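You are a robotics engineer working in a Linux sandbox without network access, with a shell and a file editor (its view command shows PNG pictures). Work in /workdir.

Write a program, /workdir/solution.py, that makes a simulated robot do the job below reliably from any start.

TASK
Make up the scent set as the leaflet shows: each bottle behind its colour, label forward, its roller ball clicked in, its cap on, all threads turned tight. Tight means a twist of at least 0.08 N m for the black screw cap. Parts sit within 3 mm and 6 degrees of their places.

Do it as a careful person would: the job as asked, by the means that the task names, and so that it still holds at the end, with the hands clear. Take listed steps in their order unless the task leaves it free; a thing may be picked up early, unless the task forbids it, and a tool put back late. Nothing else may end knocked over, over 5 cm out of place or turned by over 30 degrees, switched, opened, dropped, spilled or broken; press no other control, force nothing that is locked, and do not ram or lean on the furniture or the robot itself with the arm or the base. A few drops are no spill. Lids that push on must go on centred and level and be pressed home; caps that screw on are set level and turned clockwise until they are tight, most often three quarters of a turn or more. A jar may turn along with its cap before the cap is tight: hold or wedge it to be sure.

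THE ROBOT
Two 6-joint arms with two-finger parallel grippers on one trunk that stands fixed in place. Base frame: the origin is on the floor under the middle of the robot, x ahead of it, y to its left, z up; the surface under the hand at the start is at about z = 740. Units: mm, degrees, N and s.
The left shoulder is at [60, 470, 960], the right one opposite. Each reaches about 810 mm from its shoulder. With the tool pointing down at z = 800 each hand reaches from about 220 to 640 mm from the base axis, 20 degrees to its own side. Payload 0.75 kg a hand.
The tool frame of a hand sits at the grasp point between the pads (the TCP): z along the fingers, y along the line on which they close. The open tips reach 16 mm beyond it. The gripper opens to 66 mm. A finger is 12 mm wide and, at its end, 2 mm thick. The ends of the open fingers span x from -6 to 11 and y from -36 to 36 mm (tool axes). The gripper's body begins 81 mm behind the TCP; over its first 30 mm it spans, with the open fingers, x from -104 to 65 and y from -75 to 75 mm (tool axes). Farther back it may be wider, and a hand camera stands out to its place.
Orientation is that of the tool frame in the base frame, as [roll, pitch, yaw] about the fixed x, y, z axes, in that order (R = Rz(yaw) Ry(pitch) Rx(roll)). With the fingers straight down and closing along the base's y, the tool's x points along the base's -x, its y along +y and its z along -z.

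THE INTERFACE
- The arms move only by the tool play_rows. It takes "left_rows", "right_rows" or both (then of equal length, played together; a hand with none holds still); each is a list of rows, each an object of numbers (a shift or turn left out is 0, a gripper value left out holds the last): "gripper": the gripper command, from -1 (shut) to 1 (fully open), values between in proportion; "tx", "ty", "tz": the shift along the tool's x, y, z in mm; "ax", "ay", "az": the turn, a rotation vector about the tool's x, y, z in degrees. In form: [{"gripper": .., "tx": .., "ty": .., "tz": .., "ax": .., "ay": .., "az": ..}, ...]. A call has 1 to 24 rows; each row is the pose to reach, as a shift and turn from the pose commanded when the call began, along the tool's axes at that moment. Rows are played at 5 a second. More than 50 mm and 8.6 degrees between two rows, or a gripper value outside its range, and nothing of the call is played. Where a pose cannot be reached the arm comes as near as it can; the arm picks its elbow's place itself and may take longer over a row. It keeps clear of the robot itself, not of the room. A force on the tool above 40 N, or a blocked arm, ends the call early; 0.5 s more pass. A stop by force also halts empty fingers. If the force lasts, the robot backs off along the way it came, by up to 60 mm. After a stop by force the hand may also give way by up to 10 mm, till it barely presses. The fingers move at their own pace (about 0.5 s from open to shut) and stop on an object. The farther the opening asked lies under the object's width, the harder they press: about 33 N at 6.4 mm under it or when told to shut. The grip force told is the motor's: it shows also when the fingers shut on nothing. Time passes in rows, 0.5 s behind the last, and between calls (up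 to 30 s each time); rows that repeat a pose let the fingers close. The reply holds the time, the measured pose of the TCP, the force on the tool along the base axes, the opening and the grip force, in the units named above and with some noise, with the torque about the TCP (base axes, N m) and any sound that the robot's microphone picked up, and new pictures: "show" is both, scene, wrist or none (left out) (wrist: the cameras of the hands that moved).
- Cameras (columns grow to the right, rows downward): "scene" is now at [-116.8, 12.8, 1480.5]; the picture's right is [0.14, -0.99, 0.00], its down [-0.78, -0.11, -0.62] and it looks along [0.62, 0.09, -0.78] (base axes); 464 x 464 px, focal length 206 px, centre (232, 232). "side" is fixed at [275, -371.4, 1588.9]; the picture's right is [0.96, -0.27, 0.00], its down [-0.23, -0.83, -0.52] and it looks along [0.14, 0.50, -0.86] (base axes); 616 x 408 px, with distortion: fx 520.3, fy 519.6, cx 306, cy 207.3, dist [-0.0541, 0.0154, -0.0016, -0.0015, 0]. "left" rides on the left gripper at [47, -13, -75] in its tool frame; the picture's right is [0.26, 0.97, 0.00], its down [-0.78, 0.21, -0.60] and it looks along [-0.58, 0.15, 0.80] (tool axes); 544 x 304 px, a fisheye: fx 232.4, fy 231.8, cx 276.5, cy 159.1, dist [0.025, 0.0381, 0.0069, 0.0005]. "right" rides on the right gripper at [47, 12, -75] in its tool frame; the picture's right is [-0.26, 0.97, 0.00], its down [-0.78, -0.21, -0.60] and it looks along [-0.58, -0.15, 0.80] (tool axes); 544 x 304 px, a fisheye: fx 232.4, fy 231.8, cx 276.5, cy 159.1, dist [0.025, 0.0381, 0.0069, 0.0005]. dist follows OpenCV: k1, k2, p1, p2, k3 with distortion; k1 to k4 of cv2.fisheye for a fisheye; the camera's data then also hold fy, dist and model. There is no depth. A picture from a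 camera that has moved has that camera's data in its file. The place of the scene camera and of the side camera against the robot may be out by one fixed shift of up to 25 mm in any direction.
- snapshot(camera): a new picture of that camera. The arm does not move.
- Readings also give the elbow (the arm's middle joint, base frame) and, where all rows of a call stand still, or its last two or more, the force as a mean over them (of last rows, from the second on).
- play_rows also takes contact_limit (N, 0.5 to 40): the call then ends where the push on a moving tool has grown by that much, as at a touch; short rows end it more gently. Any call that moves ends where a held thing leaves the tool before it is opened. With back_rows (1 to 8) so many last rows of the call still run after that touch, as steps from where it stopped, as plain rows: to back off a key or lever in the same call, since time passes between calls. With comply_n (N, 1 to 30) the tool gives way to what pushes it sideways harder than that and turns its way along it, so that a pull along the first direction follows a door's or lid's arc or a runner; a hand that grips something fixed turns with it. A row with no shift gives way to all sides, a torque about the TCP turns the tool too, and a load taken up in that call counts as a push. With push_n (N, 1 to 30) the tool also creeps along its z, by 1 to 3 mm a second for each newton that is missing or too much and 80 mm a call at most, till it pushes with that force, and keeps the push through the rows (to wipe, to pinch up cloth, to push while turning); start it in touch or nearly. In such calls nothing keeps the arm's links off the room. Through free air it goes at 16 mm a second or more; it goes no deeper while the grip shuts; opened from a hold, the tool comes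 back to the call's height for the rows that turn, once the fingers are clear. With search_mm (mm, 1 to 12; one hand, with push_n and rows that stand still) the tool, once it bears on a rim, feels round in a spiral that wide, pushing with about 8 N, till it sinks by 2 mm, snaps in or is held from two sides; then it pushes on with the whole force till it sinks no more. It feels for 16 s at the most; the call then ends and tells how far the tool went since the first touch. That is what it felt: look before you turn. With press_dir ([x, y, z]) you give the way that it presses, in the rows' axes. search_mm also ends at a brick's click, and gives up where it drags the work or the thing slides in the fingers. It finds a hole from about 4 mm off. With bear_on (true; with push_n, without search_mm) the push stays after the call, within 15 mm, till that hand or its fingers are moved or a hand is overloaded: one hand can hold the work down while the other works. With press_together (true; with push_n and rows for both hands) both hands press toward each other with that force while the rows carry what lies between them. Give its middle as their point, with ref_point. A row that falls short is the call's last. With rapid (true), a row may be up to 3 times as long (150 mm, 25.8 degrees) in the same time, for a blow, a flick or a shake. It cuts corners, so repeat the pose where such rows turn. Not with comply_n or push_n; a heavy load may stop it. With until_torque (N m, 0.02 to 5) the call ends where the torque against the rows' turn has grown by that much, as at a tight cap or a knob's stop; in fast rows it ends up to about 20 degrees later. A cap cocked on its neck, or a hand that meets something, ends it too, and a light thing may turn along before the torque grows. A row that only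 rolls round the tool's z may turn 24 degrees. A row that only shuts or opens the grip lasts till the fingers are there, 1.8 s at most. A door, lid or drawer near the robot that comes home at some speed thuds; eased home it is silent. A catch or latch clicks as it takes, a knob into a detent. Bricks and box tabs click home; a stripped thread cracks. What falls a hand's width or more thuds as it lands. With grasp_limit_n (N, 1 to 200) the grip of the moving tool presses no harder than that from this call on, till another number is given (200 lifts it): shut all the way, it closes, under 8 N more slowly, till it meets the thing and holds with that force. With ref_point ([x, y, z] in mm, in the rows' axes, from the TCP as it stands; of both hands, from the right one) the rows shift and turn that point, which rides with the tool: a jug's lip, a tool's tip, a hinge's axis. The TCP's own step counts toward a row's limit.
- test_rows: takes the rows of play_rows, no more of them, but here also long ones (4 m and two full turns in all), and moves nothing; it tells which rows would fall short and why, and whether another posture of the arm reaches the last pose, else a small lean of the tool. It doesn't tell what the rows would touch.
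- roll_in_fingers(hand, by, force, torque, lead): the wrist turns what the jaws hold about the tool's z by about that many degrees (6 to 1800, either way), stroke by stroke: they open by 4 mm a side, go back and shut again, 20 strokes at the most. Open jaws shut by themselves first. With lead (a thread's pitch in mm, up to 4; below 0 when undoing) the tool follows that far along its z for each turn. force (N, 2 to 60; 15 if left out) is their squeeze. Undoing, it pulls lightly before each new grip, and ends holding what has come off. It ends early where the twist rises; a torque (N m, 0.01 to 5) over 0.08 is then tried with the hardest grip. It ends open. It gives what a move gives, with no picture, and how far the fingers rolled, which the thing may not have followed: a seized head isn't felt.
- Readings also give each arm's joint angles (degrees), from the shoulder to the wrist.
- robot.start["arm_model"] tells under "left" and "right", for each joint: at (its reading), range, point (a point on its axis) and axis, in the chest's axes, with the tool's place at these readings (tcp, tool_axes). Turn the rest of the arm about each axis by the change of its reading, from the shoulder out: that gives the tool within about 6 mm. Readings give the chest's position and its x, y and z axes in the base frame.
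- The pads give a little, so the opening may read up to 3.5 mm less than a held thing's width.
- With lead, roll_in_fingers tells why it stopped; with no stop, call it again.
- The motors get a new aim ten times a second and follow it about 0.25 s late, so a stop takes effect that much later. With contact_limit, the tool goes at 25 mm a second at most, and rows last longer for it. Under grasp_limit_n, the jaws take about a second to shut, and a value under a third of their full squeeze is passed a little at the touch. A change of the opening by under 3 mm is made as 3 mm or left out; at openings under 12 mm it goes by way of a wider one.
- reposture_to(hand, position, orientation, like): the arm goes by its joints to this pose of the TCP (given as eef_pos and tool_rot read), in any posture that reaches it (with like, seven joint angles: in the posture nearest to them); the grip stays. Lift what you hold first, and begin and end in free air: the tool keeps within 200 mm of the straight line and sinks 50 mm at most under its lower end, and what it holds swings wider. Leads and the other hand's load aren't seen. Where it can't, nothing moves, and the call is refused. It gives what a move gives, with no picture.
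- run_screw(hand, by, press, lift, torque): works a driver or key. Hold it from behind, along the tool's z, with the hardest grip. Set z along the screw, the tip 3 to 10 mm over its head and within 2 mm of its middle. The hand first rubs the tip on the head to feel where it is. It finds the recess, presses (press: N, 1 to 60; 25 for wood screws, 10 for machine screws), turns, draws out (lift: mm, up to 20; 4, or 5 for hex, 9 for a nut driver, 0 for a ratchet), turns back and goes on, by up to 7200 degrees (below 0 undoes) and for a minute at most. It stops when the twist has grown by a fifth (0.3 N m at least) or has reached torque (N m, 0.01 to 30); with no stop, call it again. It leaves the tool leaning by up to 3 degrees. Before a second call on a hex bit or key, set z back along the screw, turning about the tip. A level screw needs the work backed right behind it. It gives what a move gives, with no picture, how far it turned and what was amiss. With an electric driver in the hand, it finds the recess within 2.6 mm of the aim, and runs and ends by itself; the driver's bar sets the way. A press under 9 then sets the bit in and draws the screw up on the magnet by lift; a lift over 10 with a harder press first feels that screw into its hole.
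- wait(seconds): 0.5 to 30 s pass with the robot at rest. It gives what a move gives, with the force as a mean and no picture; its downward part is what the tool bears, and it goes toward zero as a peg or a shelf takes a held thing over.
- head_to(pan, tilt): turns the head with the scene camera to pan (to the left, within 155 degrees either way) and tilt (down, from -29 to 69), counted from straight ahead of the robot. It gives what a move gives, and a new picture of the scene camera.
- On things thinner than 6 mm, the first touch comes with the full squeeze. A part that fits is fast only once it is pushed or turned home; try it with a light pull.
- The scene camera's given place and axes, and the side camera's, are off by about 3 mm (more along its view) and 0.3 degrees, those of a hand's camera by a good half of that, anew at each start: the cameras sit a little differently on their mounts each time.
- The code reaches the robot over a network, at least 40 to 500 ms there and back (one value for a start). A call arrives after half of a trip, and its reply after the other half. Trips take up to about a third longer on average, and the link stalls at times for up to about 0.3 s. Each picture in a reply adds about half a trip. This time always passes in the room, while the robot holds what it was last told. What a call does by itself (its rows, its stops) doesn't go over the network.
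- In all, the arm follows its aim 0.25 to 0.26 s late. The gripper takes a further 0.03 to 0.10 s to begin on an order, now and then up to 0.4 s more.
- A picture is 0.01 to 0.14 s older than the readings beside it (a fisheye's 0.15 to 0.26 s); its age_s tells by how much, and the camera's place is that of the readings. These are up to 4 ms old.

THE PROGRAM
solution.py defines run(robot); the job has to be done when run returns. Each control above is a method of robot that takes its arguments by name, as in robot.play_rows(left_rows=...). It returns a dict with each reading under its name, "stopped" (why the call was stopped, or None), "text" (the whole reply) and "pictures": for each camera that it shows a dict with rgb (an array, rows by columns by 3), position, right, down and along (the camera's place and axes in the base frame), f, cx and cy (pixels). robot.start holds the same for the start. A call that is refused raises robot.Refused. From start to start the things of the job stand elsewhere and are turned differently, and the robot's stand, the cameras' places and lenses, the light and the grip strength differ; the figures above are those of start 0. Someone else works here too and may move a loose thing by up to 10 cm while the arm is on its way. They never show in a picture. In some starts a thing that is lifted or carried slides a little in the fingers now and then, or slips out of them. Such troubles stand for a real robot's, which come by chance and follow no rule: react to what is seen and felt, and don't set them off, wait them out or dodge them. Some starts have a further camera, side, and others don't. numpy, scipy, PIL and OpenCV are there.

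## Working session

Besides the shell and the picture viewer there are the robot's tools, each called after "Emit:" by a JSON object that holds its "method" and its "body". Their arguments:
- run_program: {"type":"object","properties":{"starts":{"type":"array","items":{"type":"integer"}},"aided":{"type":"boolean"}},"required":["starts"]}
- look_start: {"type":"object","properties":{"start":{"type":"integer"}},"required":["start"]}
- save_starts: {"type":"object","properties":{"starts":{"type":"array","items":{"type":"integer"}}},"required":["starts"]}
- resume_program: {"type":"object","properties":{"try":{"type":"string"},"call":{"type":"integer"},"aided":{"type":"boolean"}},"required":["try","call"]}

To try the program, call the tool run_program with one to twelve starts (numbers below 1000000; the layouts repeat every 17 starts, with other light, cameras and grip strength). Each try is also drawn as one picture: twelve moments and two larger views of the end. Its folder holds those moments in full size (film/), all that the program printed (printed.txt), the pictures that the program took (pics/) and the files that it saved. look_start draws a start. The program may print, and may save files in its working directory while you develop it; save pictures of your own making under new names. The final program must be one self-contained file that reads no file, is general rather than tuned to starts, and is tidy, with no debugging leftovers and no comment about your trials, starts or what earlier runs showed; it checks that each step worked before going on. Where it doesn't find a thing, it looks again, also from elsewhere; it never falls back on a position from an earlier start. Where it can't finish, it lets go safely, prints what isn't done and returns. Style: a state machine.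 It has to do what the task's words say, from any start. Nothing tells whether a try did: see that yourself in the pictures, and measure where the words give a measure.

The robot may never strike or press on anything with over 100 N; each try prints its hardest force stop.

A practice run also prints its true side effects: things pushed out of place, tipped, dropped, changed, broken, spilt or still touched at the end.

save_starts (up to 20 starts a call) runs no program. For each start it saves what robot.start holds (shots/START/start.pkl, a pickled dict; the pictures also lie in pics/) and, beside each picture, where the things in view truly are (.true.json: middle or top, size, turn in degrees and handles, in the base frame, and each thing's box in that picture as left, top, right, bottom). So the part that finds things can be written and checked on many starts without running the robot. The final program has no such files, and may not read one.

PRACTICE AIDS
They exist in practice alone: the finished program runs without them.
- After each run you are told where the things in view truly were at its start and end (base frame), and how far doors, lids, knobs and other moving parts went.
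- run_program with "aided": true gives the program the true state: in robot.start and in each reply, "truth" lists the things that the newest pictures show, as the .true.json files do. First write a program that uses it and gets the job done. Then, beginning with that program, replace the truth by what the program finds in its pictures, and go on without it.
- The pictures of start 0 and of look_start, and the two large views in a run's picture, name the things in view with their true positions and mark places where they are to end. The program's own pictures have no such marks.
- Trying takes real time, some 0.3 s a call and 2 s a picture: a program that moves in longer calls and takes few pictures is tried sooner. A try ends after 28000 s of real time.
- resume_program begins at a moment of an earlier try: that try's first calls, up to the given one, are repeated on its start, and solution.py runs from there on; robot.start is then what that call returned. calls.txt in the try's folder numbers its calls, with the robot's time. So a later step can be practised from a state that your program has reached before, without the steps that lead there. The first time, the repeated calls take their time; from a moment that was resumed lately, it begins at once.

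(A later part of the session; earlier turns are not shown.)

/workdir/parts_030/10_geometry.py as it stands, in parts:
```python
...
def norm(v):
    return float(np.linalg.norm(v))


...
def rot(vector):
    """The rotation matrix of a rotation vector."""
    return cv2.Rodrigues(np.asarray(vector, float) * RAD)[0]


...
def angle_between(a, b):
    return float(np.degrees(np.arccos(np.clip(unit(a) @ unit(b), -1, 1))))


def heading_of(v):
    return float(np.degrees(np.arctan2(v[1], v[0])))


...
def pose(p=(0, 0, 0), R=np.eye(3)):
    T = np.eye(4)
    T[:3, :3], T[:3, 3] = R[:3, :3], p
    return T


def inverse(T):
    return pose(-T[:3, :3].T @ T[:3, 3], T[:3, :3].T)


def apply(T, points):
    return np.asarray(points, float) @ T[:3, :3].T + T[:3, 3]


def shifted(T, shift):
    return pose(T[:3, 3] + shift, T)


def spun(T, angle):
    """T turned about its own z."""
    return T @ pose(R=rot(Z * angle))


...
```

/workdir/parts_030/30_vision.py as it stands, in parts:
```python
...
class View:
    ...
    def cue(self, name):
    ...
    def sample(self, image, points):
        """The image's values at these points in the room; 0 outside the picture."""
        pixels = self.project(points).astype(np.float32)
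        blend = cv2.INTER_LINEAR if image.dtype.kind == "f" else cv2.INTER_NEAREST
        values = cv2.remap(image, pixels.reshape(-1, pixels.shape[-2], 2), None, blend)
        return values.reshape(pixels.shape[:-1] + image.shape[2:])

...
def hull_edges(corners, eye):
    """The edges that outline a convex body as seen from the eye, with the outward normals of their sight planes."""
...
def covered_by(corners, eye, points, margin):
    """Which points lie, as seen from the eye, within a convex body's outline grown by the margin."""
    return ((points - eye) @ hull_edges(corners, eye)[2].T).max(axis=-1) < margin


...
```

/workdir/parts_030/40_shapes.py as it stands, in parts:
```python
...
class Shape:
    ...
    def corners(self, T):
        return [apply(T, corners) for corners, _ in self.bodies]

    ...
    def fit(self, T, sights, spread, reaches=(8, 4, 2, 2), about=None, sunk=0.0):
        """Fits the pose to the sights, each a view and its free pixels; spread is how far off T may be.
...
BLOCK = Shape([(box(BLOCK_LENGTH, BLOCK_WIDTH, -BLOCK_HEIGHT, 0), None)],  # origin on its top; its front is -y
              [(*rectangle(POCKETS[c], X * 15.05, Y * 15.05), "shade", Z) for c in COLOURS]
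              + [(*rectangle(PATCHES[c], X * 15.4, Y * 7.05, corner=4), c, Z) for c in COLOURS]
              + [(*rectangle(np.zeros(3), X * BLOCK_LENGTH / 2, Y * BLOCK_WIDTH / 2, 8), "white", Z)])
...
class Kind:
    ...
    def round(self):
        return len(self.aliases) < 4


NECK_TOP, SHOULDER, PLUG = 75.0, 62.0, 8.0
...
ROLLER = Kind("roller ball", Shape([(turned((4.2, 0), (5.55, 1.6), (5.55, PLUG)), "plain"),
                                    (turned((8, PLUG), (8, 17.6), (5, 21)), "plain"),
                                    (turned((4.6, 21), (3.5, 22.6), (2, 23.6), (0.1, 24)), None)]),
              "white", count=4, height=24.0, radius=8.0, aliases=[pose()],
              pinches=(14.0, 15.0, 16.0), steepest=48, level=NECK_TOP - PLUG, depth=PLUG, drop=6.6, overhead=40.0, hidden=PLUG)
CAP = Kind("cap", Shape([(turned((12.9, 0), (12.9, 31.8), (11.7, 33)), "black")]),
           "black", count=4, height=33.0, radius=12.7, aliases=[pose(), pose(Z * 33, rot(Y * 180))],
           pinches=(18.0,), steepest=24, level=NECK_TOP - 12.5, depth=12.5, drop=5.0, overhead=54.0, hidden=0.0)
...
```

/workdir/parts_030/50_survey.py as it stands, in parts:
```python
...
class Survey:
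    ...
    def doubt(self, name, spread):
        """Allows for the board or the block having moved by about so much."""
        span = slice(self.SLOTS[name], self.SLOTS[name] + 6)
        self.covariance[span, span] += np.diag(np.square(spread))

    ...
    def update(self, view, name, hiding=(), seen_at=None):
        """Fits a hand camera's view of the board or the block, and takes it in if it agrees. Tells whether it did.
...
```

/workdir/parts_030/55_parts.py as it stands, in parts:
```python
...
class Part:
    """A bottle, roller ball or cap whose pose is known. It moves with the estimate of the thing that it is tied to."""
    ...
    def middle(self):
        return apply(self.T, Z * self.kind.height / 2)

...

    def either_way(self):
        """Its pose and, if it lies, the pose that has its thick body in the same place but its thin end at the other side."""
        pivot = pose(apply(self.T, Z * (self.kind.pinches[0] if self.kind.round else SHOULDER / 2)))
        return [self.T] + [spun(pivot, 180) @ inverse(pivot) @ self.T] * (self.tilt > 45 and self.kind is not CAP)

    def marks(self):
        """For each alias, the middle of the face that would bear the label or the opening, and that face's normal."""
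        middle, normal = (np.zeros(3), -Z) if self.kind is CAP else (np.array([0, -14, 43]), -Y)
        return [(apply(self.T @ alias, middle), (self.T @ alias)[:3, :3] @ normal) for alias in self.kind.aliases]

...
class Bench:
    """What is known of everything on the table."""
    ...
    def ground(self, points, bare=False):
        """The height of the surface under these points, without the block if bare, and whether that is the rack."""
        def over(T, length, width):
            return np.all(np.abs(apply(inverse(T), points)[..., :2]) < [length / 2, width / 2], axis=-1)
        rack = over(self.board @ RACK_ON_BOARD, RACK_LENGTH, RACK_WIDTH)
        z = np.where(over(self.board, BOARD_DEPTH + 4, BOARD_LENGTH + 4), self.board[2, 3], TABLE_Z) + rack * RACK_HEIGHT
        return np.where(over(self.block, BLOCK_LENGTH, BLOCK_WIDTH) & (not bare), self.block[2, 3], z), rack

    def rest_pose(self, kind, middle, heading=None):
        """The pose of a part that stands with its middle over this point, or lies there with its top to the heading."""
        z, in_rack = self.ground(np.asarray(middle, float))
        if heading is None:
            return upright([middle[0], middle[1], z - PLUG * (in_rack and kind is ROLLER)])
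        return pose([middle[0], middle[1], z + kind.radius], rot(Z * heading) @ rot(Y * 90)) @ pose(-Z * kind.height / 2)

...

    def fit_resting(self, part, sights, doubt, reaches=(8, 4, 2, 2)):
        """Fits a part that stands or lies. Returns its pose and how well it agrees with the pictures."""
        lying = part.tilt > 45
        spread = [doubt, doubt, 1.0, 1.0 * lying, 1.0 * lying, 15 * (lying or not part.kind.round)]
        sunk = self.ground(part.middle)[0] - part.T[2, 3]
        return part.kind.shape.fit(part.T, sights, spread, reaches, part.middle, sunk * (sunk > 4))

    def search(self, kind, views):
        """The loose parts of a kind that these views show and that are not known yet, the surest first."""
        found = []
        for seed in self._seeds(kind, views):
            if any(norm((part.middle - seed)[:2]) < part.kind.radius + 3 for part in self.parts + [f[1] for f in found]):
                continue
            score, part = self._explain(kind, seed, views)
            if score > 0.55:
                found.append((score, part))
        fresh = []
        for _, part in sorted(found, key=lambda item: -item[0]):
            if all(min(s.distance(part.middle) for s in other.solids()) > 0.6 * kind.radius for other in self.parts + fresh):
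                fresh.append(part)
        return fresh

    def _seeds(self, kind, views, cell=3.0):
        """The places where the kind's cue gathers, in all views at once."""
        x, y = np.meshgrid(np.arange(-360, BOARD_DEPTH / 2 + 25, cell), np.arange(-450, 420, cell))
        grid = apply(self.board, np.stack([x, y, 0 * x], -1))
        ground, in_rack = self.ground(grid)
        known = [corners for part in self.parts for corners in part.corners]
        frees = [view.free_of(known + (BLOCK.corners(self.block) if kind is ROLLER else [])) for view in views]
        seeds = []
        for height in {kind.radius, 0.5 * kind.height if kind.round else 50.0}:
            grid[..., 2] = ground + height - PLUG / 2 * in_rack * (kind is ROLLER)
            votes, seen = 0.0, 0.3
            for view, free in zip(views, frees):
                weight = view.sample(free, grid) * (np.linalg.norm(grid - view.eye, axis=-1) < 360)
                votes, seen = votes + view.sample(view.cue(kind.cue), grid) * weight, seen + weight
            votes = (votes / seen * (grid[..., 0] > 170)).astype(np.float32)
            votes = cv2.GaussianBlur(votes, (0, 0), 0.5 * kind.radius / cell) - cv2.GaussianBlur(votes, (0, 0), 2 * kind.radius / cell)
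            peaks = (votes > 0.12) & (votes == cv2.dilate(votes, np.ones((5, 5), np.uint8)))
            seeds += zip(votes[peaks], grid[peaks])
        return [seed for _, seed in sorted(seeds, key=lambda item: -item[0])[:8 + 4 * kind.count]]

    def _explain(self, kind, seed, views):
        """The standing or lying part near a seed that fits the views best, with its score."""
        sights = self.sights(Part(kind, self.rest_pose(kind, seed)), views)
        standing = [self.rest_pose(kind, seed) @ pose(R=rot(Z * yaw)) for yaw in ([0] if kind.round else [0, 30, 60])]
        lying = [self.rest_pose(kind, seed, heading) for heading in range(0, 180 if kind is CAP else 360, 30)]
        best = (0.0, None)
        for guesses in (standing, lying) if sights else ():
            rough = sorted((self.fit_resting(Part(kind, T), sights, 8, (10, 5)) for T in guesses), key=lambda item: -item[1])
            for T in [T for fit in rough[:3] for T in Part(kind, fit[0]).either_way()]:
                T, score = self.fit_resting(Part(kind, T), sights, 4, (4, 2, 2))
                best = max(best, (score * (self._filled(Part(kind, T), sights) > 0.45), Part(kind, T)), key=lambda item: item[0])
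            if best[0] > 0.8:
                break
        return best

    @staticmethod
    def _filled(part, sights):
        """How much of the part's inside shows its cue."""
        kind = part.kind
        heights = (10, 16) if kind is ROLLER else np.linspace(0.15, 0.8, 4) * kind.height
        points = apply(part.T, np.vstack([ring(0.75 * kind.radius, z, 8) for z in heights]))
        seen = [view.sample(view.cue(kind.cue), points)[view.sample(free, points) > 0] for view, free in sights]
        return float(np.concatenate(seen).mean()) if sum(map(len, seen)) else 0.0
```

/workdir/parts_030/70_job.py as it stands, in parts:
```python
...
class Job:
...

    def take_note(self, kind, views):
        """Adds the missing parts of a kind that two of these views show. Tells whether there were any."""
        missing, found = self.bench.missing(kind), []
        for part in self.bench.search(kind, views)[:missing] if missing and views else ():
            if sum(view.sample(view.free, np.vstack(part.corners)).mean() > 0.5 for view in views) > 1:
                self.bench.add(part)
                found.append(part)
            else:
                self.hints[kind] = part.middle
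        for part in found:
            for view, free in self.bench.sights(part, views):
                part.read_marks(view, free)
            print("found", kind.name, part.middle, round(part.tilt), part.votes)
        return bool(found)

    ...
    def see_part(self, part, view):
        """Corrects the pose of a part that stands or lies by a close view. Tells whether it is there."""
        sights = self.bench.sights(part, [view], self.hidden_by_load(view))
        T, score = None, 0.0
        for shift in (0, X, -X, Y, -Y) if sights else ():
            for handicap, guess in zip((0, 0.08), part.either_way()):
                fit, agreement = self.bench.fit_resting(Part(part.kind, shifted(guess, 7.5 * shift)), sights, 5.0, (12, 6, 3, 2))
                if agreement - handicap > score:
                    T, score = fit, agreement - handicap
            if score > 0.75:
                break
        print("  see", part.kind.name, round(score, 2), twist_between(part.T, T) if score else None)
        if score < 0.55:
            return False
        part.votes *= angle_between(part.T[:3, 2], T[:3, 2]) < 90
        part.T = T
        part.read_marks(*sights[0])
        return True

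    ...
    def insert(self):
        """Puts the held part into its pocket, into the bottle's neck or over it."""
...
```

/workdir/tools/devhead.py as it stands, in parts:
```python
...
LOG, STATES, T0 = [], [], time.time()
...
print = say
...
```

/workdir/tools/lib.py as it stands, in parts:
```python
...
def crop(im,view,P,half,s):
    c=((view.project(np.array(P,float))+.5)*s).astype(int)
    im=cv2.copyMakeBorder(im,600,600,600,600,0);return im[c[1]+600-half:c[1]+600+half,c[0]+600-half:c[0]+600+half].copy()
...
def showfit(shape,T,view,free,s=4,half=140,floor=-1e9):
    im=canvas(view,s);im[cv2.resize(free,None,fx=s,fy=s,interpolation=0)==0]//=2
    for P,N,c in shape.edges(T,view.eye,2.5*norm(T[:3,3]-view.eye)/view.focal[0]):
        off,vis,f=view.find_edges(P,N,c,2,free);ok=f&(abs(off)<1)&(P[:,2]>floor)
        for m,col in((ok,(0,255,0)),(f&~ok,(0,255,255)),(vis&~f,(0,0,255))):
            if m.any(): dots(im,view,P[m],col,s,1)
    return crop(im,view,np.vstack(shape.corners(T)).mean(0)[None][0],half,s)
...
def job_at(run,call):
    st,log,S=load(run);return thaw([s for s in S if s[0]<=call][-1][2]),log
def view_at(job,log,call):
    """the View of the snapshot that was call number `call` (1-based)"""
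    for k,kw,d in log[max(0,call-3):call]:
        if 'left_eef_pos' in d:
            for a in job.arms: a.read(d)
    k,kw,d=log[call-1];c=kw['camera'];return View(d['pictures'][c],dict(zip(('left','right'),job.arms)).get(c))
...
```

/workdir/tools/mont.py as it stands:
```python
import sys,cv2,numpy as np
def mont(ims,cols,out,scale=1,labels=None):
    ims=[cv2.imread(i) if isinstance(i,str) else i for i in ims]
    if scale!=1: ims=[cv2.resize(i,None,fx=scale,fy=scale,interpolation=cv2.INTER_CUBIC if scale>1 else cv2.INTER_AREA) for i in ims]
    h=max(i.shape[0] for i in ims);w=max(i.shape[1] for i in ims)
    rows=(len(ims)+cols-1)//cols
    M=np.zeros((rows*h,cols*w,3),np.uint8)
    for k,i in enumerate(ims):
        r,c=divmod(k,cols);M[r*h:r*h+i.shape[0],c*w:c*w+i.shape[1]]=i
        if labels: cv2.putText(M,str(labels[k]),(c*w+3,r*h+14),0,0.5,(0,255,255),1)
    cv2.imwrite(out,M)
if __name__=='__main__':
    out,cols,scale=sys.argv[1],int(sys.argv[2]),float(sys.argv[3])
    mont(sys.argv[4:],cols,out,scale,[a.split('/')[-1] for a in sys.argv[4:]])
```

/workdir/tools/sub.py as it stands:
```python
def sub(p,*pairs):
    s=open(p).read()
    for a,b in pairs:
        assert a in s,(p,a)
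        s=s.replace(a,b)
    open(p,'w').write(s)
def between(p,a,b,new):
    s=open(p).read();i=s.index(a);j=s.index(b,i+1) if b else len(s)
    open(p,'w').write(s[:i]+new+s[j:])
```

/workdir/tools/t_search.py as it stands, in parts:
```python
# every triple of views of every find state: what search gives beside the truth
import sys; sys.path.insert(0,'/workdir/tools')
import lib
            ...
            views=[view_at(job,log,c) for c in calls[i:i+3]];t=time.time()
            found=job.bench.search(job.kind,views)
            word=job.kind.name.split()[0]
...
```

View /workdir/v/a.png

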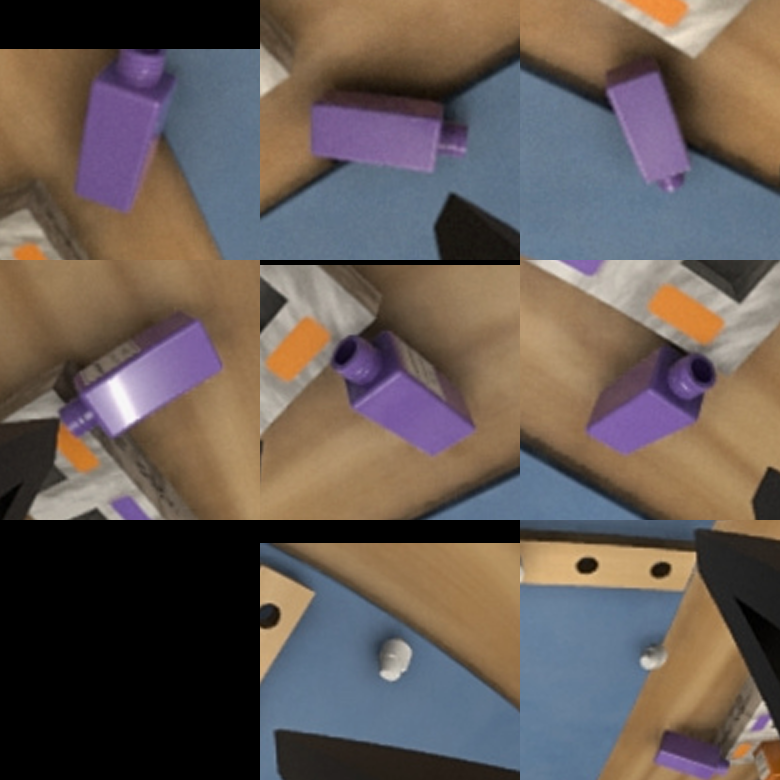

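```bash
cd /workdir; cat tools/sub.py; cat > /tmp/p.py <<'EOF'
import sys; sys.path.insert(0,'/workdir/tools')
from sub import *
f='/workdir/parts/55_parts.py'
between(f,'    def fit_resting(','    def search(','''    def fit_resting(self, part, sights, doubt, reaches=(8, 4, 2, 2), propped=False):
        """Fits a part that stands, lies or is propped on something. Returns its pose and how well it agrees with the pictures."""
        kind, lying = part.kind, part.tilt > 45
        rise, slant = (6.0, 12.0) if propped else (1.0, 1.0 * lying)
        spread = [doubt, doubt, rise, slant, slant, 15 * (lying or not kind.round)]
        sunk = self.ground(part.middle)[0] - part.T[2, 3]
        T, score = kind.shape.fit(part.T, sights, spread, reaches, part.middle, sunk * (sunk > 4 and not lying))
        if lying and kind.round:
            T = pose(T[:3, 3], rot(Z * heading_of(T[:3, 2])) @ rot(Y * angle_between(T[:3, 2], Z)))
        return T, score

''')
between(f,'    def _explain(','    @staticmethod\n    def _filled','''    def _explain(self, kind, seed, views):
        """The standing, lying or propped part near a seed that fits the views best, with its score."""
        erect, headings = self.rest_pose(kind, seed), range(0, 180 if kind is CAP else 360, 30)
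        sights = self.sights(Part(kind, erect), views)
        standing = [spun(erect, yaw) for yaw in ([0] if kind.round else [0, 30, 60])]
        if erect[2, 3] < self.ground(seed)[0]:
            standing.append(shifted(erect, Z * PLUG))
        lying = [self.rest_pose(kind, seed, heading) for heading in headings]
        propped = [shifted(self.rest_pose(kind, seed, heading, tilt), Z * kind.radius / 2)
                   for heading in headings for tilt in ((80, 130) if kind is ROLLER else (75, 105)) if len(sights) > 1]
        best = (0.0, None)
        for guesses in (standing, lying, propped) if sights else ():
            free = guesses is propped
            rough = sorted((self.fit_resting(Part(kind, T), sights, 8, (10, 5), free) for T in guesses), key=lambda fit: -fit[1])
            for T in [T for fit in rough[:3] for T in Part(kind, fit[0]).either_way()]:
                T, score = self.fit_resting(Part(kind, T), sights, 4, (8,) * free + (4, 2, 2), free)
                if score - 0.12 * free > best[0] and self._filled(Part(kind, T), sights) > 0.45:
                    best = (score - 0.12 * free, Part(kind, T))
            if best[0] > 0.8:
                break
        return best

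''')
sub(f,('''    def rest_pose(self, kind, middle, heading=None):''','''    def rest_pose(self, kind, middle, heading=None, tilt=90):'''),
('''rot(Z * heading) @ rot(Y * 90)) @ pose(-Z * kind.height / 2)''','''rot(Z * heading) @ rot(Y * tilt)) @ pose(-Z * kind.height / 2)'''),
('np.arange(-450, 420, cell)','np.arange(-720, 600, cell)'),
('''        pivot = pose(apply(self.T, Z * (self.kind.pinches[0] if self.kind.round else SHOULDER / 2)))
        return [self.T] + [spun(pivot, 180) @ inverse(pivot) @ self.T] * (self.tilt > 45 and self.kind is not CAP)''',
'''        reversed_ = self.T @ pose(Z * (2 * self.kind.pinches[0] if self.kind.round else SHOULDER), rot(Y * 180))
        return [self.T, reversed_] if self.tilt > 45 and self.kind is not CAP else [self.T]'''))
EOF
python3 /tmp/p.py; python3 tools/t_search.py 030 029_start203 | cut -c1-200
```

```text
def sub(p,*pairs):
    s=open(p).read()
    for a,b in pairs:
        assert a in s,(p,a)
        s=s.replace(a,b)
    open(p,'w').write(s)
def between(p,a,b,new):
    s=open(p).read();i=s.index(a);j=s.index(b,i+1) if b else len(s)
    open(p,'w').write(s[:i]+new+s[j:])
start203 122 green bottle 2.9s | [([363.0, 34.0, 751.0], 89, -8, 0.58)] | true [([349.0, 39.0, 754.0], 90)]
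start203 182 green bottle 2.8s | [] | true [([447.0, 59.0, 790.0], 180)]
start203 189 green bottle 1.5s | [] | true [([447.0, 59.0, 790.0], 180)]
start203 741 cap 0.7s | [([438.0, -79.0, 770.0], 0, -163, 0.9)] | true [([440.0, -79.0, 769.0], 0)]
start187 155 purple bottle 2.7s | [] | true [([364.0, 106.0, 764.0], 78)]
start187 162 purple bottle 2.5s | [([364.0, 109.0, 762.0], 78, 53, 0.76)] | true [([364.0, 106.0, 764.0], 78)]
start187 225 roller ball 6.6s | [([300.0, -95.0, 786.0], 0, 100, 0.7)] | true [([299.0, -96.0, 786.0], 0)]
start187 374 cap 1.8s | [([271.0, -207.0, 751.0], 90, 96, 1.0)] | true [([271.0, -207.0, 753.0], 90)]
start190 180 orange bottle 0.8s | [([511.0, 238.0, 766.0], 90, 86, 0.92)] | true [([512.0, 231.0, 767.0], 90)]
start190 304 roller ball 4.8s | [([487.0, -37.0, 776.0], 0, 21, 0.84)] | true [([485.0, -43.0, 776.0], 0)]
start190 370 roller ball 1.0s | [] | true [([107.0, -55.0, 148.0], 90)]
start190 377 roller ball 0.9s | [] | true [([107.0, -55.0, 148.0], 90)]
start203 277 roller ball 6.4s | [([558.0, -77.0, 761.0], 90, -44, 0.61)] | true [([558.0, -78.0, 761.0], 90)]
start205 149 purple bottle 2.5s | [([331.0, 82.0, 766.0], 65, 179, 0.9)] | true [([327.0, 78.0, 767.0], 65)]
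start205 156 purple bottle 2.5s | [([333.0, 83.0, 765.0], 66, 178, 0.93)] | true [([327.0, 78.0, 767.0], 65)]
start205 199 purple bottle 0.1s | [] | true [([327.0, 78.0, 767.0], 65)]
start205 206 purple bottle 1.7s | [([331.0, 81.0, 767.0], 64, 180, 0.92)] | true [([327.0, 78.0, 767.0], 65)]
start205 592 roller ball 5.7s | [] | true [([454.0, -100.0, 763.0], 130), ([447.0, -97.0, 763.0], 130)]
start205 599 roller ball 7.8s | [([419.0, -89.0, 773.0], 137, 140, 0.74), ([416.0, -74.0, 761.0], 90, -3, 0.68)] | true [([422.0, -87.0, 763.0], 130), ([414.0, -84.0, 763.0], 130)]
start205 724 cap 1.7s | [] | true [([330.0, -510.0, 753.0], 90)]
start205 731 cap 1.5s | [] | true [([330.0, -510.0, 753.0], 90)]
start209 113 green bottle 1.8s | [([346.0, 148.0, 752.0], 90, 127, 0.85)] | true [([343.0, 150.0, 754.0], 90)]
start209 310 roller ball 1.8s | [] | true [([246.0, 201.0, 748.0], 90)]
start209 317 roller ball 1.4s | [] | true [([246.0, 201.0, 748.0], 90)]
start209 546 cap 1.2s | [([349.0, -60.0, 750.0], 90, 148, 1.0)] | true [([347.0, -56.0, 753.0], 90)]
```

```bash
cd /workdir; cat > tools/v_explain.py <<'EOF'
# v_explain.py RUN call x y z ... : the best explanation near a point, in the three views from that call on
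import sys; sys.path.insert(0,'/workdir/tools')
from lib import *
rows=[];A=sys.argv[1:]
for i in range(0,len(A),5):
    run,a,P=A[i],int(A[i+1]),np.array(A[i+2:i+5],float)
    job,log=job_at(run,a);views=[view_at(job,log,c) for c in [c for c in range(a,a+12) if log[c-1][0]=='snapshot'][:3]]
    seeds=job.bench._seeds(job.kind,views);seed=min(seeds,key=lambda s:norm(s-P))
    sc,p=job.bench._explain(job.kind,seed,views);print(run,len(seeds),seed,sc,p and (p.middle,p.tilt,p.T[2,:3]))
    ims=[showfit(p.kind.shape,p.T,v,f,3,160) for v,f in job.bench.sights(p,views)]
    rows.append(np.hstack(ims+[ims[0]*0]*(3-len(ims))))
cv2.imwrite('/workdir/v/a.png',np.vstack(rows))
EOF
python3 tools/v_explain.py 029_start203 122 349 39 754 030_start187 155 364 106 764 030_start203 277 558 -78 761
```

```text
029_start203 6 [331.85  39.02 754.  ] 0.5822784810126582 (array([362.45,  34.61, 751.94]), 89.2991831085706, array([1.  , 0.01, 0.01]))
030_start187 5 [353.04  90.57 754.  ] 0.5117991631799164 (array([362.17, 106.93, 766.6 ]), 76.2561249094506, array([0.94, 0.25, 0.24]))
030_start203 24 [560.3  -77.88 759.97] 0.625 (array([558.31, -77.41, 761.06]), 89.99583027295506, array([-1.,  0.,  0.]))
```

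View /workdir/v/a.png

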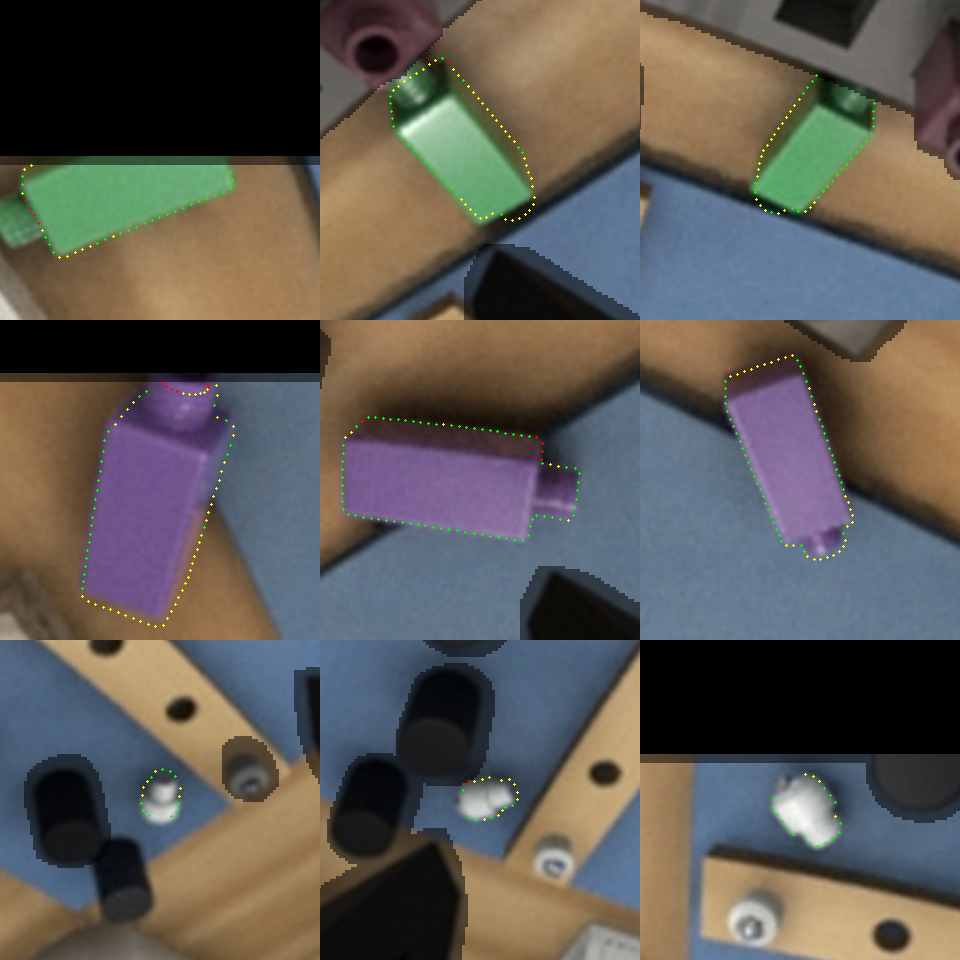

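```bash
cd /workdir; sed -i 's|^            found=job.bench.search(job.kind,views)|            if os.environ.get("U"): print("   ",[twist_between(A,v.T)[:5].round(1).tolist() for A,v,_ in zip([v.T for v in views],views,[job.anchor(views)]*3)])\n            found=job.bench.search(job.kind,views)|' tools/t_search.py; cat > /tmp/p.py <<'EOF'
import sys; sys.path.insert(0,'/workdir/tools')
from sub import *
f='/workdir/parts/70_job.py'
sub(f,('''    def take_note(self, kind, views):''','''    def anchor(self, views):
        """Makes views from different postures agree, by the block or the board that they show."""
        parts = [corners for part in self.bench.parts for corners in part.corners]
        self.survey.doubt("block", [2, 2, 0.5, 0, 0, 0.5])
        for view in views:
            if not self.survey.update(view, "board", parts + BLOCK.corners(self.bench.block)):
                self.survey.update(view, "block", parts)

    def take_note(self, kind, views):'''))
EOF
python3 /tmp/p.py; U=1 M=3 N=1 python3 tools/t_search.py 030 029_start203 | cut -c1-170
```

```text
rejected board 39 94 5.583111512443872
    [[0.0, 0.1, -0.1, 0.1, 0.2], [-0.2, 0.4, -0.1, 0.0, 0.1], [0.2, 0.4, 0.0, -0.0, 0.2]]
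start203 122 green bottle 2.5s | [([362.0, 34.0, 750.0], 89, -9, 0.62)] | true [([349.0, 39.0, 754.0], 90)]
    [[-0.1, 0.1, 0.1, 0.0, -0.1], [-0.0, 0.0, 0.0, -0.0, -0.1], [0.6, 0.3, 0.0, -0.1, -0.1]]
start203 741 cap 0.7s | [([438.0, -79.0, 769.0], 0, -154, 0.9)] | true [([440.0, -79.0, 769.0], 0)]
rejected board 45 106 4.109209148292728
rejected board 41 94 6.66740850845171
    [[0.0, 0.0, -0.0, 0.0, 0.0], [-0.1, 0.1, 0.0, 0.0, 0.0], [-0.1, 0.1, -0.0, 0.0, -0.1]]
start187 155 purple bottle 2.5s | [] | true [([364.0, 106.0, 764.0], 78)]
rejected board 23 52 4.4267077467561124
    [[-0.0, -0.2, -0.1, 0.0, 0.2], [0.0, 0.1, -0.2, 0.0, -0.1], [0.3, 0.1, -0.2, 0.2, 0.1]]
start187 225 roller ball 5.4s | [([300.0, -95.0, 785.0], 0, 111, 0.67)] | true [([299.0, -96.0, 786.0], 0)]
rejected board 16 53 5.024730168162085
    [[-0.2, -0.1, -0.1, 0.1, 0.0], [0.1, 0.2, -0.1, 0.0, -0.2], [0.3, 0.2, -0.1, 0.1, 0.0]]
start187 374 cap 2.1s | [([271.0, -207.0, 750.0], 90, 96, 1.0)] | true [([271.0, -207.0, 753.0], 90)]
    [[0.0, 0.1, 0.2, -0.0, 0.1], [0.0, 0.1, 0.1, -0.1, 0.1], [-0.1, 0.0, 0.3, -0.0, -0.0]]
start190 180 orange bottle 0.5s | [([511.0, 238.0, 767.0], 90, 86, 0.92)] | true [([512.0, 231.0, 767.0], 90)]
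    [[-0.1, 0.1, 0.1, 0.1, -0.1], [-0.1, 0.2, 0.1, 0.1, -0.1], [0.1, 0.1, 0.3, 0.1, -0.1]]
start190 304 roller ball 4.8s | [([488.0, -37.0, 776.0], 0, 31, 0.87)] | true [([485.0, -43.0, 776.0], 0)]
    [[-0.2, 0.1, 0.2, 0.1, -0.1], [0.0, 0.4, 0.1, 0.0, -0.2], [0.2, 0.5, 0.3, -0.1, -0.1]]
start203 277 roller ball 7.7s | [([559.0, -77.0, 761.0], 90, -45, 0.62)] | true [([558.0, -78.0, 761.0], 90)]
    [[-0.0, -0.0, 0.0, -0.0, -0.0], [-0.1, 0.1, -0.1, -0.0, -0.0], [-0.3, -0.1, -0.2, 0.1, -0.1]]
start205 149 purple bottle 2.5s | [([331.0, 82.0, 767.0], 65, 179, 0.9)] | true [([327.0, 78.0, 767.0], 65)]
    [[-0.1, 0.1, 0.1, 0.0, -0.1], [0.0, 0.0, 0.1, 0.1, -0.1], [0.4, 0.2, 0.2, 0.0, -0.1]]
start205 592 roller ball 5.8s | [] | true [([454.0, -100.0, 763.0], 130), ([447.0, -97.0, 763.0], 130)]
    [[-0.0, -0.2, -0.1, -0.0, 0.3], [-0.0, 0.0, -0.2, -0.1, -0.1], [-0.2, -0.3, -0.1, 0.3, -0.3]]
start205 724 cap 1.8s | [] | true [([330.0, -510.0, 753.0], 90), ([506.0, -234.0, 769.0], 0)]
    [[0.0, -0.0, -0.0, -0.0, 0.0], [-0.3, 0.3, -0.1, -0.1, 0.1], [-0.5, -0.2, -0.1, -0.0, -0.1]]
start209 113 green bottle 1.9s | [([346.0, 148.0, 752.0], 90, 126, 0.87)] | true [([343.0, 150.0, 754.0], 90)]
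rejected board 33 94 18.343720091980153
    [[0.0, -0.0, -0.0, -0.0, 0.0], [-0.1, -0.4, -0.1, -0.1, 0.2], [-0.3, -0.7, 0.1, 0.0, -0.3]]
start209 310 roller ball 1.6s | [] | true [([246.0, 201.0, 748.0], 90)]
rejected board 45 113 4.342800748735036
    [[-0.0, 0.1, -0.0, 0.1, 0.0], [-0.0, 0.1, 0.0, 0.0, 0.0], [-0.0, 0.1, -0.1, -0.0, 0.0]]
start209 546 cap 1.1s | [([349.0, -60.0, 750.0], 90, 148, 1.0)] | true [([347.0, -56.0, 753.0], 90)]
```

```bash
cd /workdir; python3 - <<'EOF'
import sys; sys.path.insert(0,'/workdir/tools')
from sub import *
between('/workdir/parts/70_job.py','    def anchor(','    def take_note(','')
from lib import *
rows=[]
for run,a,P,h,tilt in (('029_start203',122,[350,36,754],172,90),('030_start187',155,[364,109,764],53,78)):
    job,log=job_at(run,a);views=[view_at(job,log,c) for c in [c for c in range(a,a+12) if log[c-1][0]=='snapshot'][:3]]
    B=job.bench;T0=B.rest_pose(job.kind,P,h,tilt);T0=shifted(T0,Z*(P[2]-Part(job.kind,T0).middle[2]));s=B.sights(Part(job.kind,T0),views)
    best=(0,None)
    for roll in (-30,-15,0,15,30,45):
        T,sc=B.fit_resting(Part(job.kind,spun(T0,roll)),s,4,(8,4,2,2),True);print(roll,round(sc,2),Part(job.kind,T).middle,T[2,:3]);best=max(best,(sc,T),key=lambda b:b[0])
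    rows.append(np.hstack([showfit(job.kind.shape,best[1],v,f,3,160) for v,f in s]))
    rows.append(np.hstack([crop(cv2.resize(np.clip(255+v.cue('like '+job.kind.cue)*110,0,255).astype(np.uint8)[...,None].repeat(3,2),None,fx=3,fy=3),v,P,160,3) for v,f in s]))
cv2.imwrite('/workdir/v/a.png',cv2.resize(np.vstack(rows),None,fx=.8,fy=.8,interpolation=cv2.INTER_AREA))
EOF
```

```text
-30 0.66 [350.16  37.83 751.91] [-0.96 -0.26 -0.08]
-15 0.67 [350.04  36.03 751.06] [-1.   -0.04 -0.03]
0 0.75 [349.99  35.56 750.73] [-1.    0.09 -0.03]
15 0.72 [349.82  35.51 750.9 ] [-1.    0.08 -0.03]
30 0.77 [349.97  35.59 751.07] [-1.    0.06 -0.04]
45 0.49 [350.43  37.44 753.85] [-0.78  0.63 -0.03]
-30 0.63 [362.51 106.88 766.19] [-0.93 -0.27  0.23]
-15 0.63 [362.31 106.92 766.49] [-0.94 -0.26  0.22]
0 0.63 [362.24 106.9  766.52] [-0.94 -0.26  0.23]
15 0.67 [362.29 106.61 765.89] [-0.94 -0.28  0.18]
30 0.47 [363.2  105.81 765.89] [-0.82  0.54  0.19]
45 0.63 [362.37 106.74 766.17] [-0.27  0.94  0.23]
```

View /workdir/v/a.png

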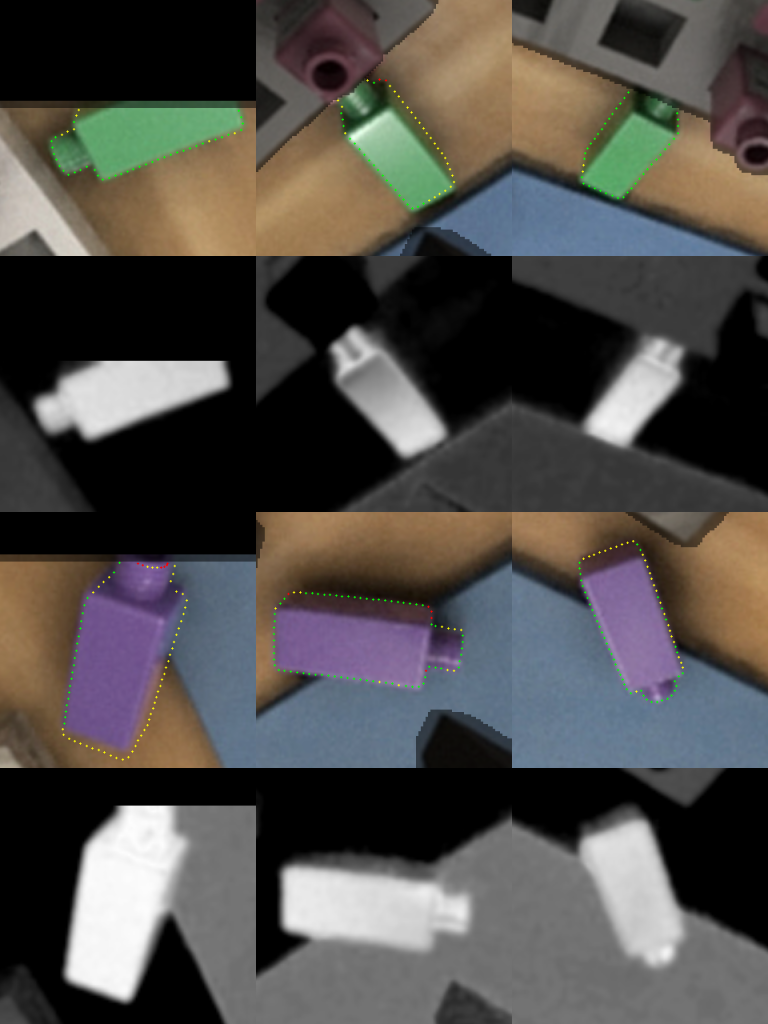

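```bash
cd /workdir; sed -i '/os.environ.get("U")/d' tools/t_search.py; cat > /tmp/p.py <<'EOF'
import sys; sys.path.insert(0,'/workdir/tools')
from sub import *
f='/workdir/parts/55_parts.py'
between(f,'    def either_way(','    def marks(','''    def turned_round(self):
        """The part that has its thick body in the same place but its thin end at the other side."""
        return Part(self.kind, self.T @ pose(Z * (2 * self.kind.pinches[0] if self.kind.round else SHOULDER), rot(Y * 180)))

    def thin_end_shown(self, sights):
        """How clearly a bottle's neck or a roller ball's plug is seen to stand out from its body, from -1 to 1."""
        body, end = self.corners[1::-1] if self.kind is ROLLER else self.corners
        points = 0.7 * end + 0.3 * end.mean(0)
        return np.mean([(2 * view.sample(view.cue(self.kind.cue), points) - 1) * view.sample(free, points)
                        * ~covered_by(body, view.eye, points, 1.0) for view, free in sights])

''')
sub(f,('''    def search(self, kind, views):''','''    def fit_either_way(self, part, sights, doubt, reaches, propped=False, handicap=0.0):
        """As fit_resting, but a lying part may also turn out to lie the other way round."""
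        fit = self.fit_resting(part, sights, doubt, reaches, propped)
        if part.tilt < 45 or part.kind is CAP:
            return fit
        other = self.fit_resting(Part(part.kind, fit[0]).turned_round(), sights, doubt, reaches, propped)
        merits = [score + 0.3 * Part(part.kind, T).thin_end_shown(sights) for T, score in (fit, other)]
        return other if merits[1] - handicap > merits[0] else fit

    def search(self, kind, views):'''))
between(f,'        for guesses in (standing, lying, propped) if sights','    @staticmethod\n    def _filled','''        for guesses in (standing, lying, propped) if sights else ():
            free = guesses is propped
            rough = sorted((self.fit_resting(Part(kind, T), sights, 8, (10, 5), free) for T in guesses), key=lambda fit: -fit[1])
            for T, _ in rough[:3]:
                T, score = self.fit_either_way(Part(kind, T), sights, 4, (4, 2, 2) if guesses is standing else (8, 4, 2, 2), free)
                score -= free / kind.radius  # a small part with that much freedom fits almost anything
                if score > best[0] and self._filled(Part(kind, T), sights) > 0.45:
                    best = (score, Part(kind, T))
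            if best[0] > 0.8:
                break
        return best

''')
f='/workdir/parts/70_job.py'
sub(f,('''            for handicap, guess in zip((0, 0.08), part.either_way()):
                fit, agreement = self.bench.fit_resting(Part(part.kind, shifted(guess, 7.5 * shift)), sights, 5.0, (12, 6, 3, 2))
                if agreement - handicap > score:
                    T, score = fit, agreement - handicap
''','''            guess = Part(part.kind, shifted(part.T, 7.5 * shift))
            fit = self.bench.fit_either_way(guess, sights, 5.0, (12, 6, 3, 2), handicap=0.12)
            T, score = max((T, score), fit, key=lambda item: item[1])
'''))
EOF
python3 /tmp/p.py; python3 tools/t_search.py 030 029_start203 | grep -v "148.0\], 90\|510.0\|246.0" | cut -c1-200
```

```text
start203 122 green bottle 2.9s | [([363.0, 34.0, 751.0], 89, -9, 0.61)] | true [([349.0, 39.0, 754.0], 90)]
start203 182 green bottle 2.9s | [] | true [([447.0, 59.0, 790.0], 180)]
start203 189 green bottle 1.6s | [] | true [([447.0, 59.0, 790.0], 180)]
start203 741 cap 0.7s | [([438.0, -79.0, 770.0], 0, -163, 0.9)] | true [([440.0, -79.0, 769.0], 0)]
start187 155 purple bottle 2.9s | [([362.0, 107.0, 767.0], 77, 53, 0.66)] | true [([364.0, 106.0, 764.0], 78)]
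start187 162 purple bottle 2.7s | [([364.0, 109.0, 762.0], 78, 53, 0.76)] | true [([364.0, 106.0, 764.0], 78)]
start187 225 roller ball 7.5s | [([300.0, -95.0, 786.0], 0, 100, 0.7)] | true [([299.0, -96.0, 786.0], 0)]
start187 374 cap 2.0s | [([271.0, -207.0, 751.0], 90, 96, 1.0)] | true [([271.0, -207.0, 753.0], 90)]
start190 180 orange bottle 0.7s | [([511.0, 238.0, 766.0], 90, 86, 0.92)] | true [([512.0, 231.0, 767.0], 90)]
start190 304 roller ball 5.8s | [([487.0, -37.0, 776.0], 0, 21, 0.84)] | true [([485.0, -43.0, 776.0], 0)]
start203 277 roller ball 7.6s | [([558.0, -77.0, 761.0], 90, -46, 0.59)] | true [([558.0, -78.0, 761.0], 90)]
start205 149 purple bottle 3.0s | [([331.0, 82.0, 767.0], 65, 179, 0.9)] | true [([327.0, 78.0, 767.0], 65)]
start205 156 purple bottle 3.1s | [([333.0, 83.0, 765.0], 66, 178, 0.93)] | true [([327.0, 78.0, 767.0], 65)]
start205 199 purple bottle 0.1s | [] | true [([327.0, 78.0, 767.0], 65)]
start205 206 purple bottle 2.1s | [([331.0, 81.0, 767.0], 64, 180, 0.92)] | true [([327.0, 78.0, 767.0], 65)]
start205 592 roller ball 7.2s | [] | true [([454.0, -100.0, 763.0], 130), ([447.0, -97.0, 763.0], 130)]
start205 599 roller ball 9.7s | [([416.0, -75.0, 760.0], 90, -7, 0.68), ([419.0, -89.0, 773.0], 137, 140, 0.74)] | true [([422.0, -87.0, 763.0], 130), ([414.0, -84.0, 763.0], 130)]
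start209 113 green bottle 2.4s | [([346.0, 148.0, 752.0], 90, 127, 0.86)] | true [([343.0, 150.0, 754.0], 90)]
start209 546 cap 1.4s | [([349.0, -60.0, 750.0], 90, 148, 1.0)] | true [([347.0, -56.0, 753.0], 90)]
```

```bash
cd /workdir; python3 - <<'EOF' | head -30
import sys; sys.path.insert(0,'/workdir/tools')
from lib import *
run,a,P='029_start203',122,np.array([350,36,754])
job,log=job_at(run,a);views=[view_at(job,log,c) for c in [c for c in range(a,a+12) if log[c-1][0]=='snapshot'][:3]]
B=job.bench;print([s.round() for s in B._seeds(job.kind,views)])
fr=Bench.fit_resting
def h(self,part,sights,doubt,reaches,propped=False):
    T,s=fr(self,part,sights,doubt,reaches,propped)
    if doubt==4: p=Part(part.kind,T);print(propped,p.middle,round(p.tilt),round(heading_of(T[:3,2])),round(s,2),round(p.thin_end_shown(sights),2),round(B._filled(p,sights),2))
    return T,s
Bench.fit_resting=h
B.search(job.kind,views)
EOF
```

```text
[array([383.,  32., 754.]), array([332.,  39., 754.]), array([353.,  38., 790.]), array([241.,  14., 787.]), array([277.,  23., 823.]), array([236.,  36., 823.])]
False [369.94  31.14 777.51] 0 78 0.08 -0.12 0.61
False [382.11  32.48 777.39] 0 80 0.08 -0.14 0.52
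False [384.6   35.33 777.78] 0 -49 0.06 -0.14 0.41
False [362.86  34.14 751.06] 90 -8 0.6 0.11 0.9
False [350.34  35.98 750.75] 91 172 0.55 0.1 0.89
False [364.38  33.08 755.32] 89 -176 0.27 0.51 0.87
False [369.41  34.39 754.19] 90 -5 0.27 -0.17 0.91
False [363.05  34.04 751.18] 89 -9 0.61 0.08 0.9
False [350.15  36.01 750.82] 91 172 0.57 0.11 0.89
True [364.71  34.49 757.65] 112 -14 0.5 0.0 0.93
True [351.67  36.4  760.23] 74 170 0.42 0.21 0.95
True [362.92  34.36 749.98] 90 -7 0.6 0.17 0.88
True [350.38  36.96 755.65] 83 170 0.47 0.32 0.91
True [367.93  32.81 755.93] 111 -15 0.34 0.0 0.94
True [352.02  35.76 760.89] 74 168 0.45 0.19 0.95
False [337.81  36.46 776.24] 0 153 0.21 -0.12 0.7
False [337.35  37.25 777.82] 0 -180 0.16 -0.1 0.73
False [336.53  36.77 776.9 ] 0 -170 0.2 -0.12 0.69
False [349.75  35.91 752.01] 90 171 0.54 0.11 0.91
False [362.98  34.34 750.57] 90 -8 0.59 0.13 0.89
False [335.68  51.14 753.71] 90 -81 0.12 -0.69 0.52
False [336.42  62.44 753.54] 90 91 0.2 -0.29 0.36
False [349.68  35.82 751.96] 90 171 0.54 0.12 0.91
False [362.86  34.39 750.47] 90 -7 0.56 0.15 0.89
True [350.37  36.02 754.83] 85 171 0.49 0.28 0.93
True [362.65  33.84 750.08] 91 -8 0.58 0.16 0.87
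True [350.36  36.97 757.19] 80 169 0.42 0.35 0.92
True [362.68  33.84 750.17] 91 -8 0.58 0.16 0.88
True [350.17  36.55 755.64] 83 170 0.49 0.28 0.92
```

```bash
cd /workdir; for d in runs/029_* runs/030_*; do grep "^\[[0-9]*\] block" $d/out.txt | tail -1 | sed 's/.*\[//' | awk '{printf "%s ", $3}'; done; echo; python3 - <<'EOF' | head -30
import sys; sys.path.insert(0,'/workdir/tools')
from lib import *
run,a='029_start203',122
job,log=job_at(run,a);views=[view_at(job,log,c) for c in [c for c in range(a,a+12) if log[c-1][0]=='snapshot'][:3]]
B=job.bench;p=Part(job.kind,shifted(B.rest_pose(job.kind,[350.3,36,0],172),-Z*3));s=B.sights(p,views)
for q in (p,p.turned_round()):
    body,end=q.corners;points=.7*end+.3*end.mean(0);print(q.middle,end.mean(0))
    for v,f in s: print(v.sample(v.cue('green'),points).mean(),v.sample(f,points).mean(),covered_by(body,v.eye,points,1.0).mean(),v.sample(v.hue,points).mean(), hull_edges(body,v.eye)[2].shape)
EOF
```

```text
773.58] 773.66] 773.82] 772.82] 775.28] 774.84] 774.21] 774.51] 773.37] 773.6 772.07] 773.64] 773.69] 771.67] 773.88] 773.35] 
[350.3  36.  751. ] [317.62  40.59 751.  ]
0.9995015 1.0 0.125 134.88507 (23, 3)
0.36637762 0.4583333333333333 0.3333333333333333 187.85783 (31, 3)
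0.4023322 0.2222222222222222 0.5277777777777778 166.17654 (28, 3)
[363.17  34.19 751.  ] [395.85  29.6  751.  ]
0.0 0.0 0.18055555555555555 1.0600103 (23, 3)
0.8538475 1.0 0.6666666666666666 127.508354 (31, 3)
0.9980391 1.0 0.75 139.80344 (28, 3)
```

```bash
cd /workdir; sed -i 's/~covered_by(body, view.eye, points, 1.0)/~covered_by(body, view.eye, points, self.kind.radius \/ 4)/; s/score + 0.3 \* Part(part.kind, T).thin_end_shown/score + 0.6 * Part(part.kind, T).thin_end_shown/' parts/55_parts.py; N=1 M=3 python3 tools/t_search.py 030 029_start203 | grep -v "148.0\], 90\|510.0\|246.0\| cap " | cut -c1-200
```

```text
start203 122 green bottle 2.8s | [([350.0, 36.0, 751.0], 91, 172, 0.65)] | true [([349.0, 39.0, 754.0], 90)]
start187 155 purple bottle 3.0s | [([362.0, 107.0, 767.0], 77, 53, 0.66)] | true [([364.0, 106.0, 764.0], 78)]
start187 225 roller ball 7.1s | [([300.0, -95.0, 786.0], 0, 100, 0.7)] | true [([299.0, -96.0, 786.0], 0)]
start190 180 orange bottle 0.6s | [([511.0, 238.0, 766.0], 90, 86, 0.92)] | true [([512.0, 231.0, 767.0], 90)]
start190 304 roller ball 5.3s | [([487.0, -37.0, 776.0], 0, 21, 0.84)] | true [([485.0, -43.0, 776.0], 0)]
start203 277 roller ball 6.8s | [([558.0, -77.0, 761.0], 90, -46, 0.59)] | true [([558.0, -78.0, 761.0], 90)]
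start205 149 purple bottle 2.7s | [([331.0, 82.0, 767.0], 65, 179, 0.9)] | true [([327.0, 78.0, 767.0], 65)]
start205 592 roller ball 6.4s | [] | true [([454.0, -100.0, 763.0], 130), ([447.0, -97.0, 763.0], 130)]
start209 113 green bottle 2.1s | [([346.0, 148.0, 752.0], 90, 127, 0.86)] | true [([343.0, 150.0, 754.0], 90)]
```

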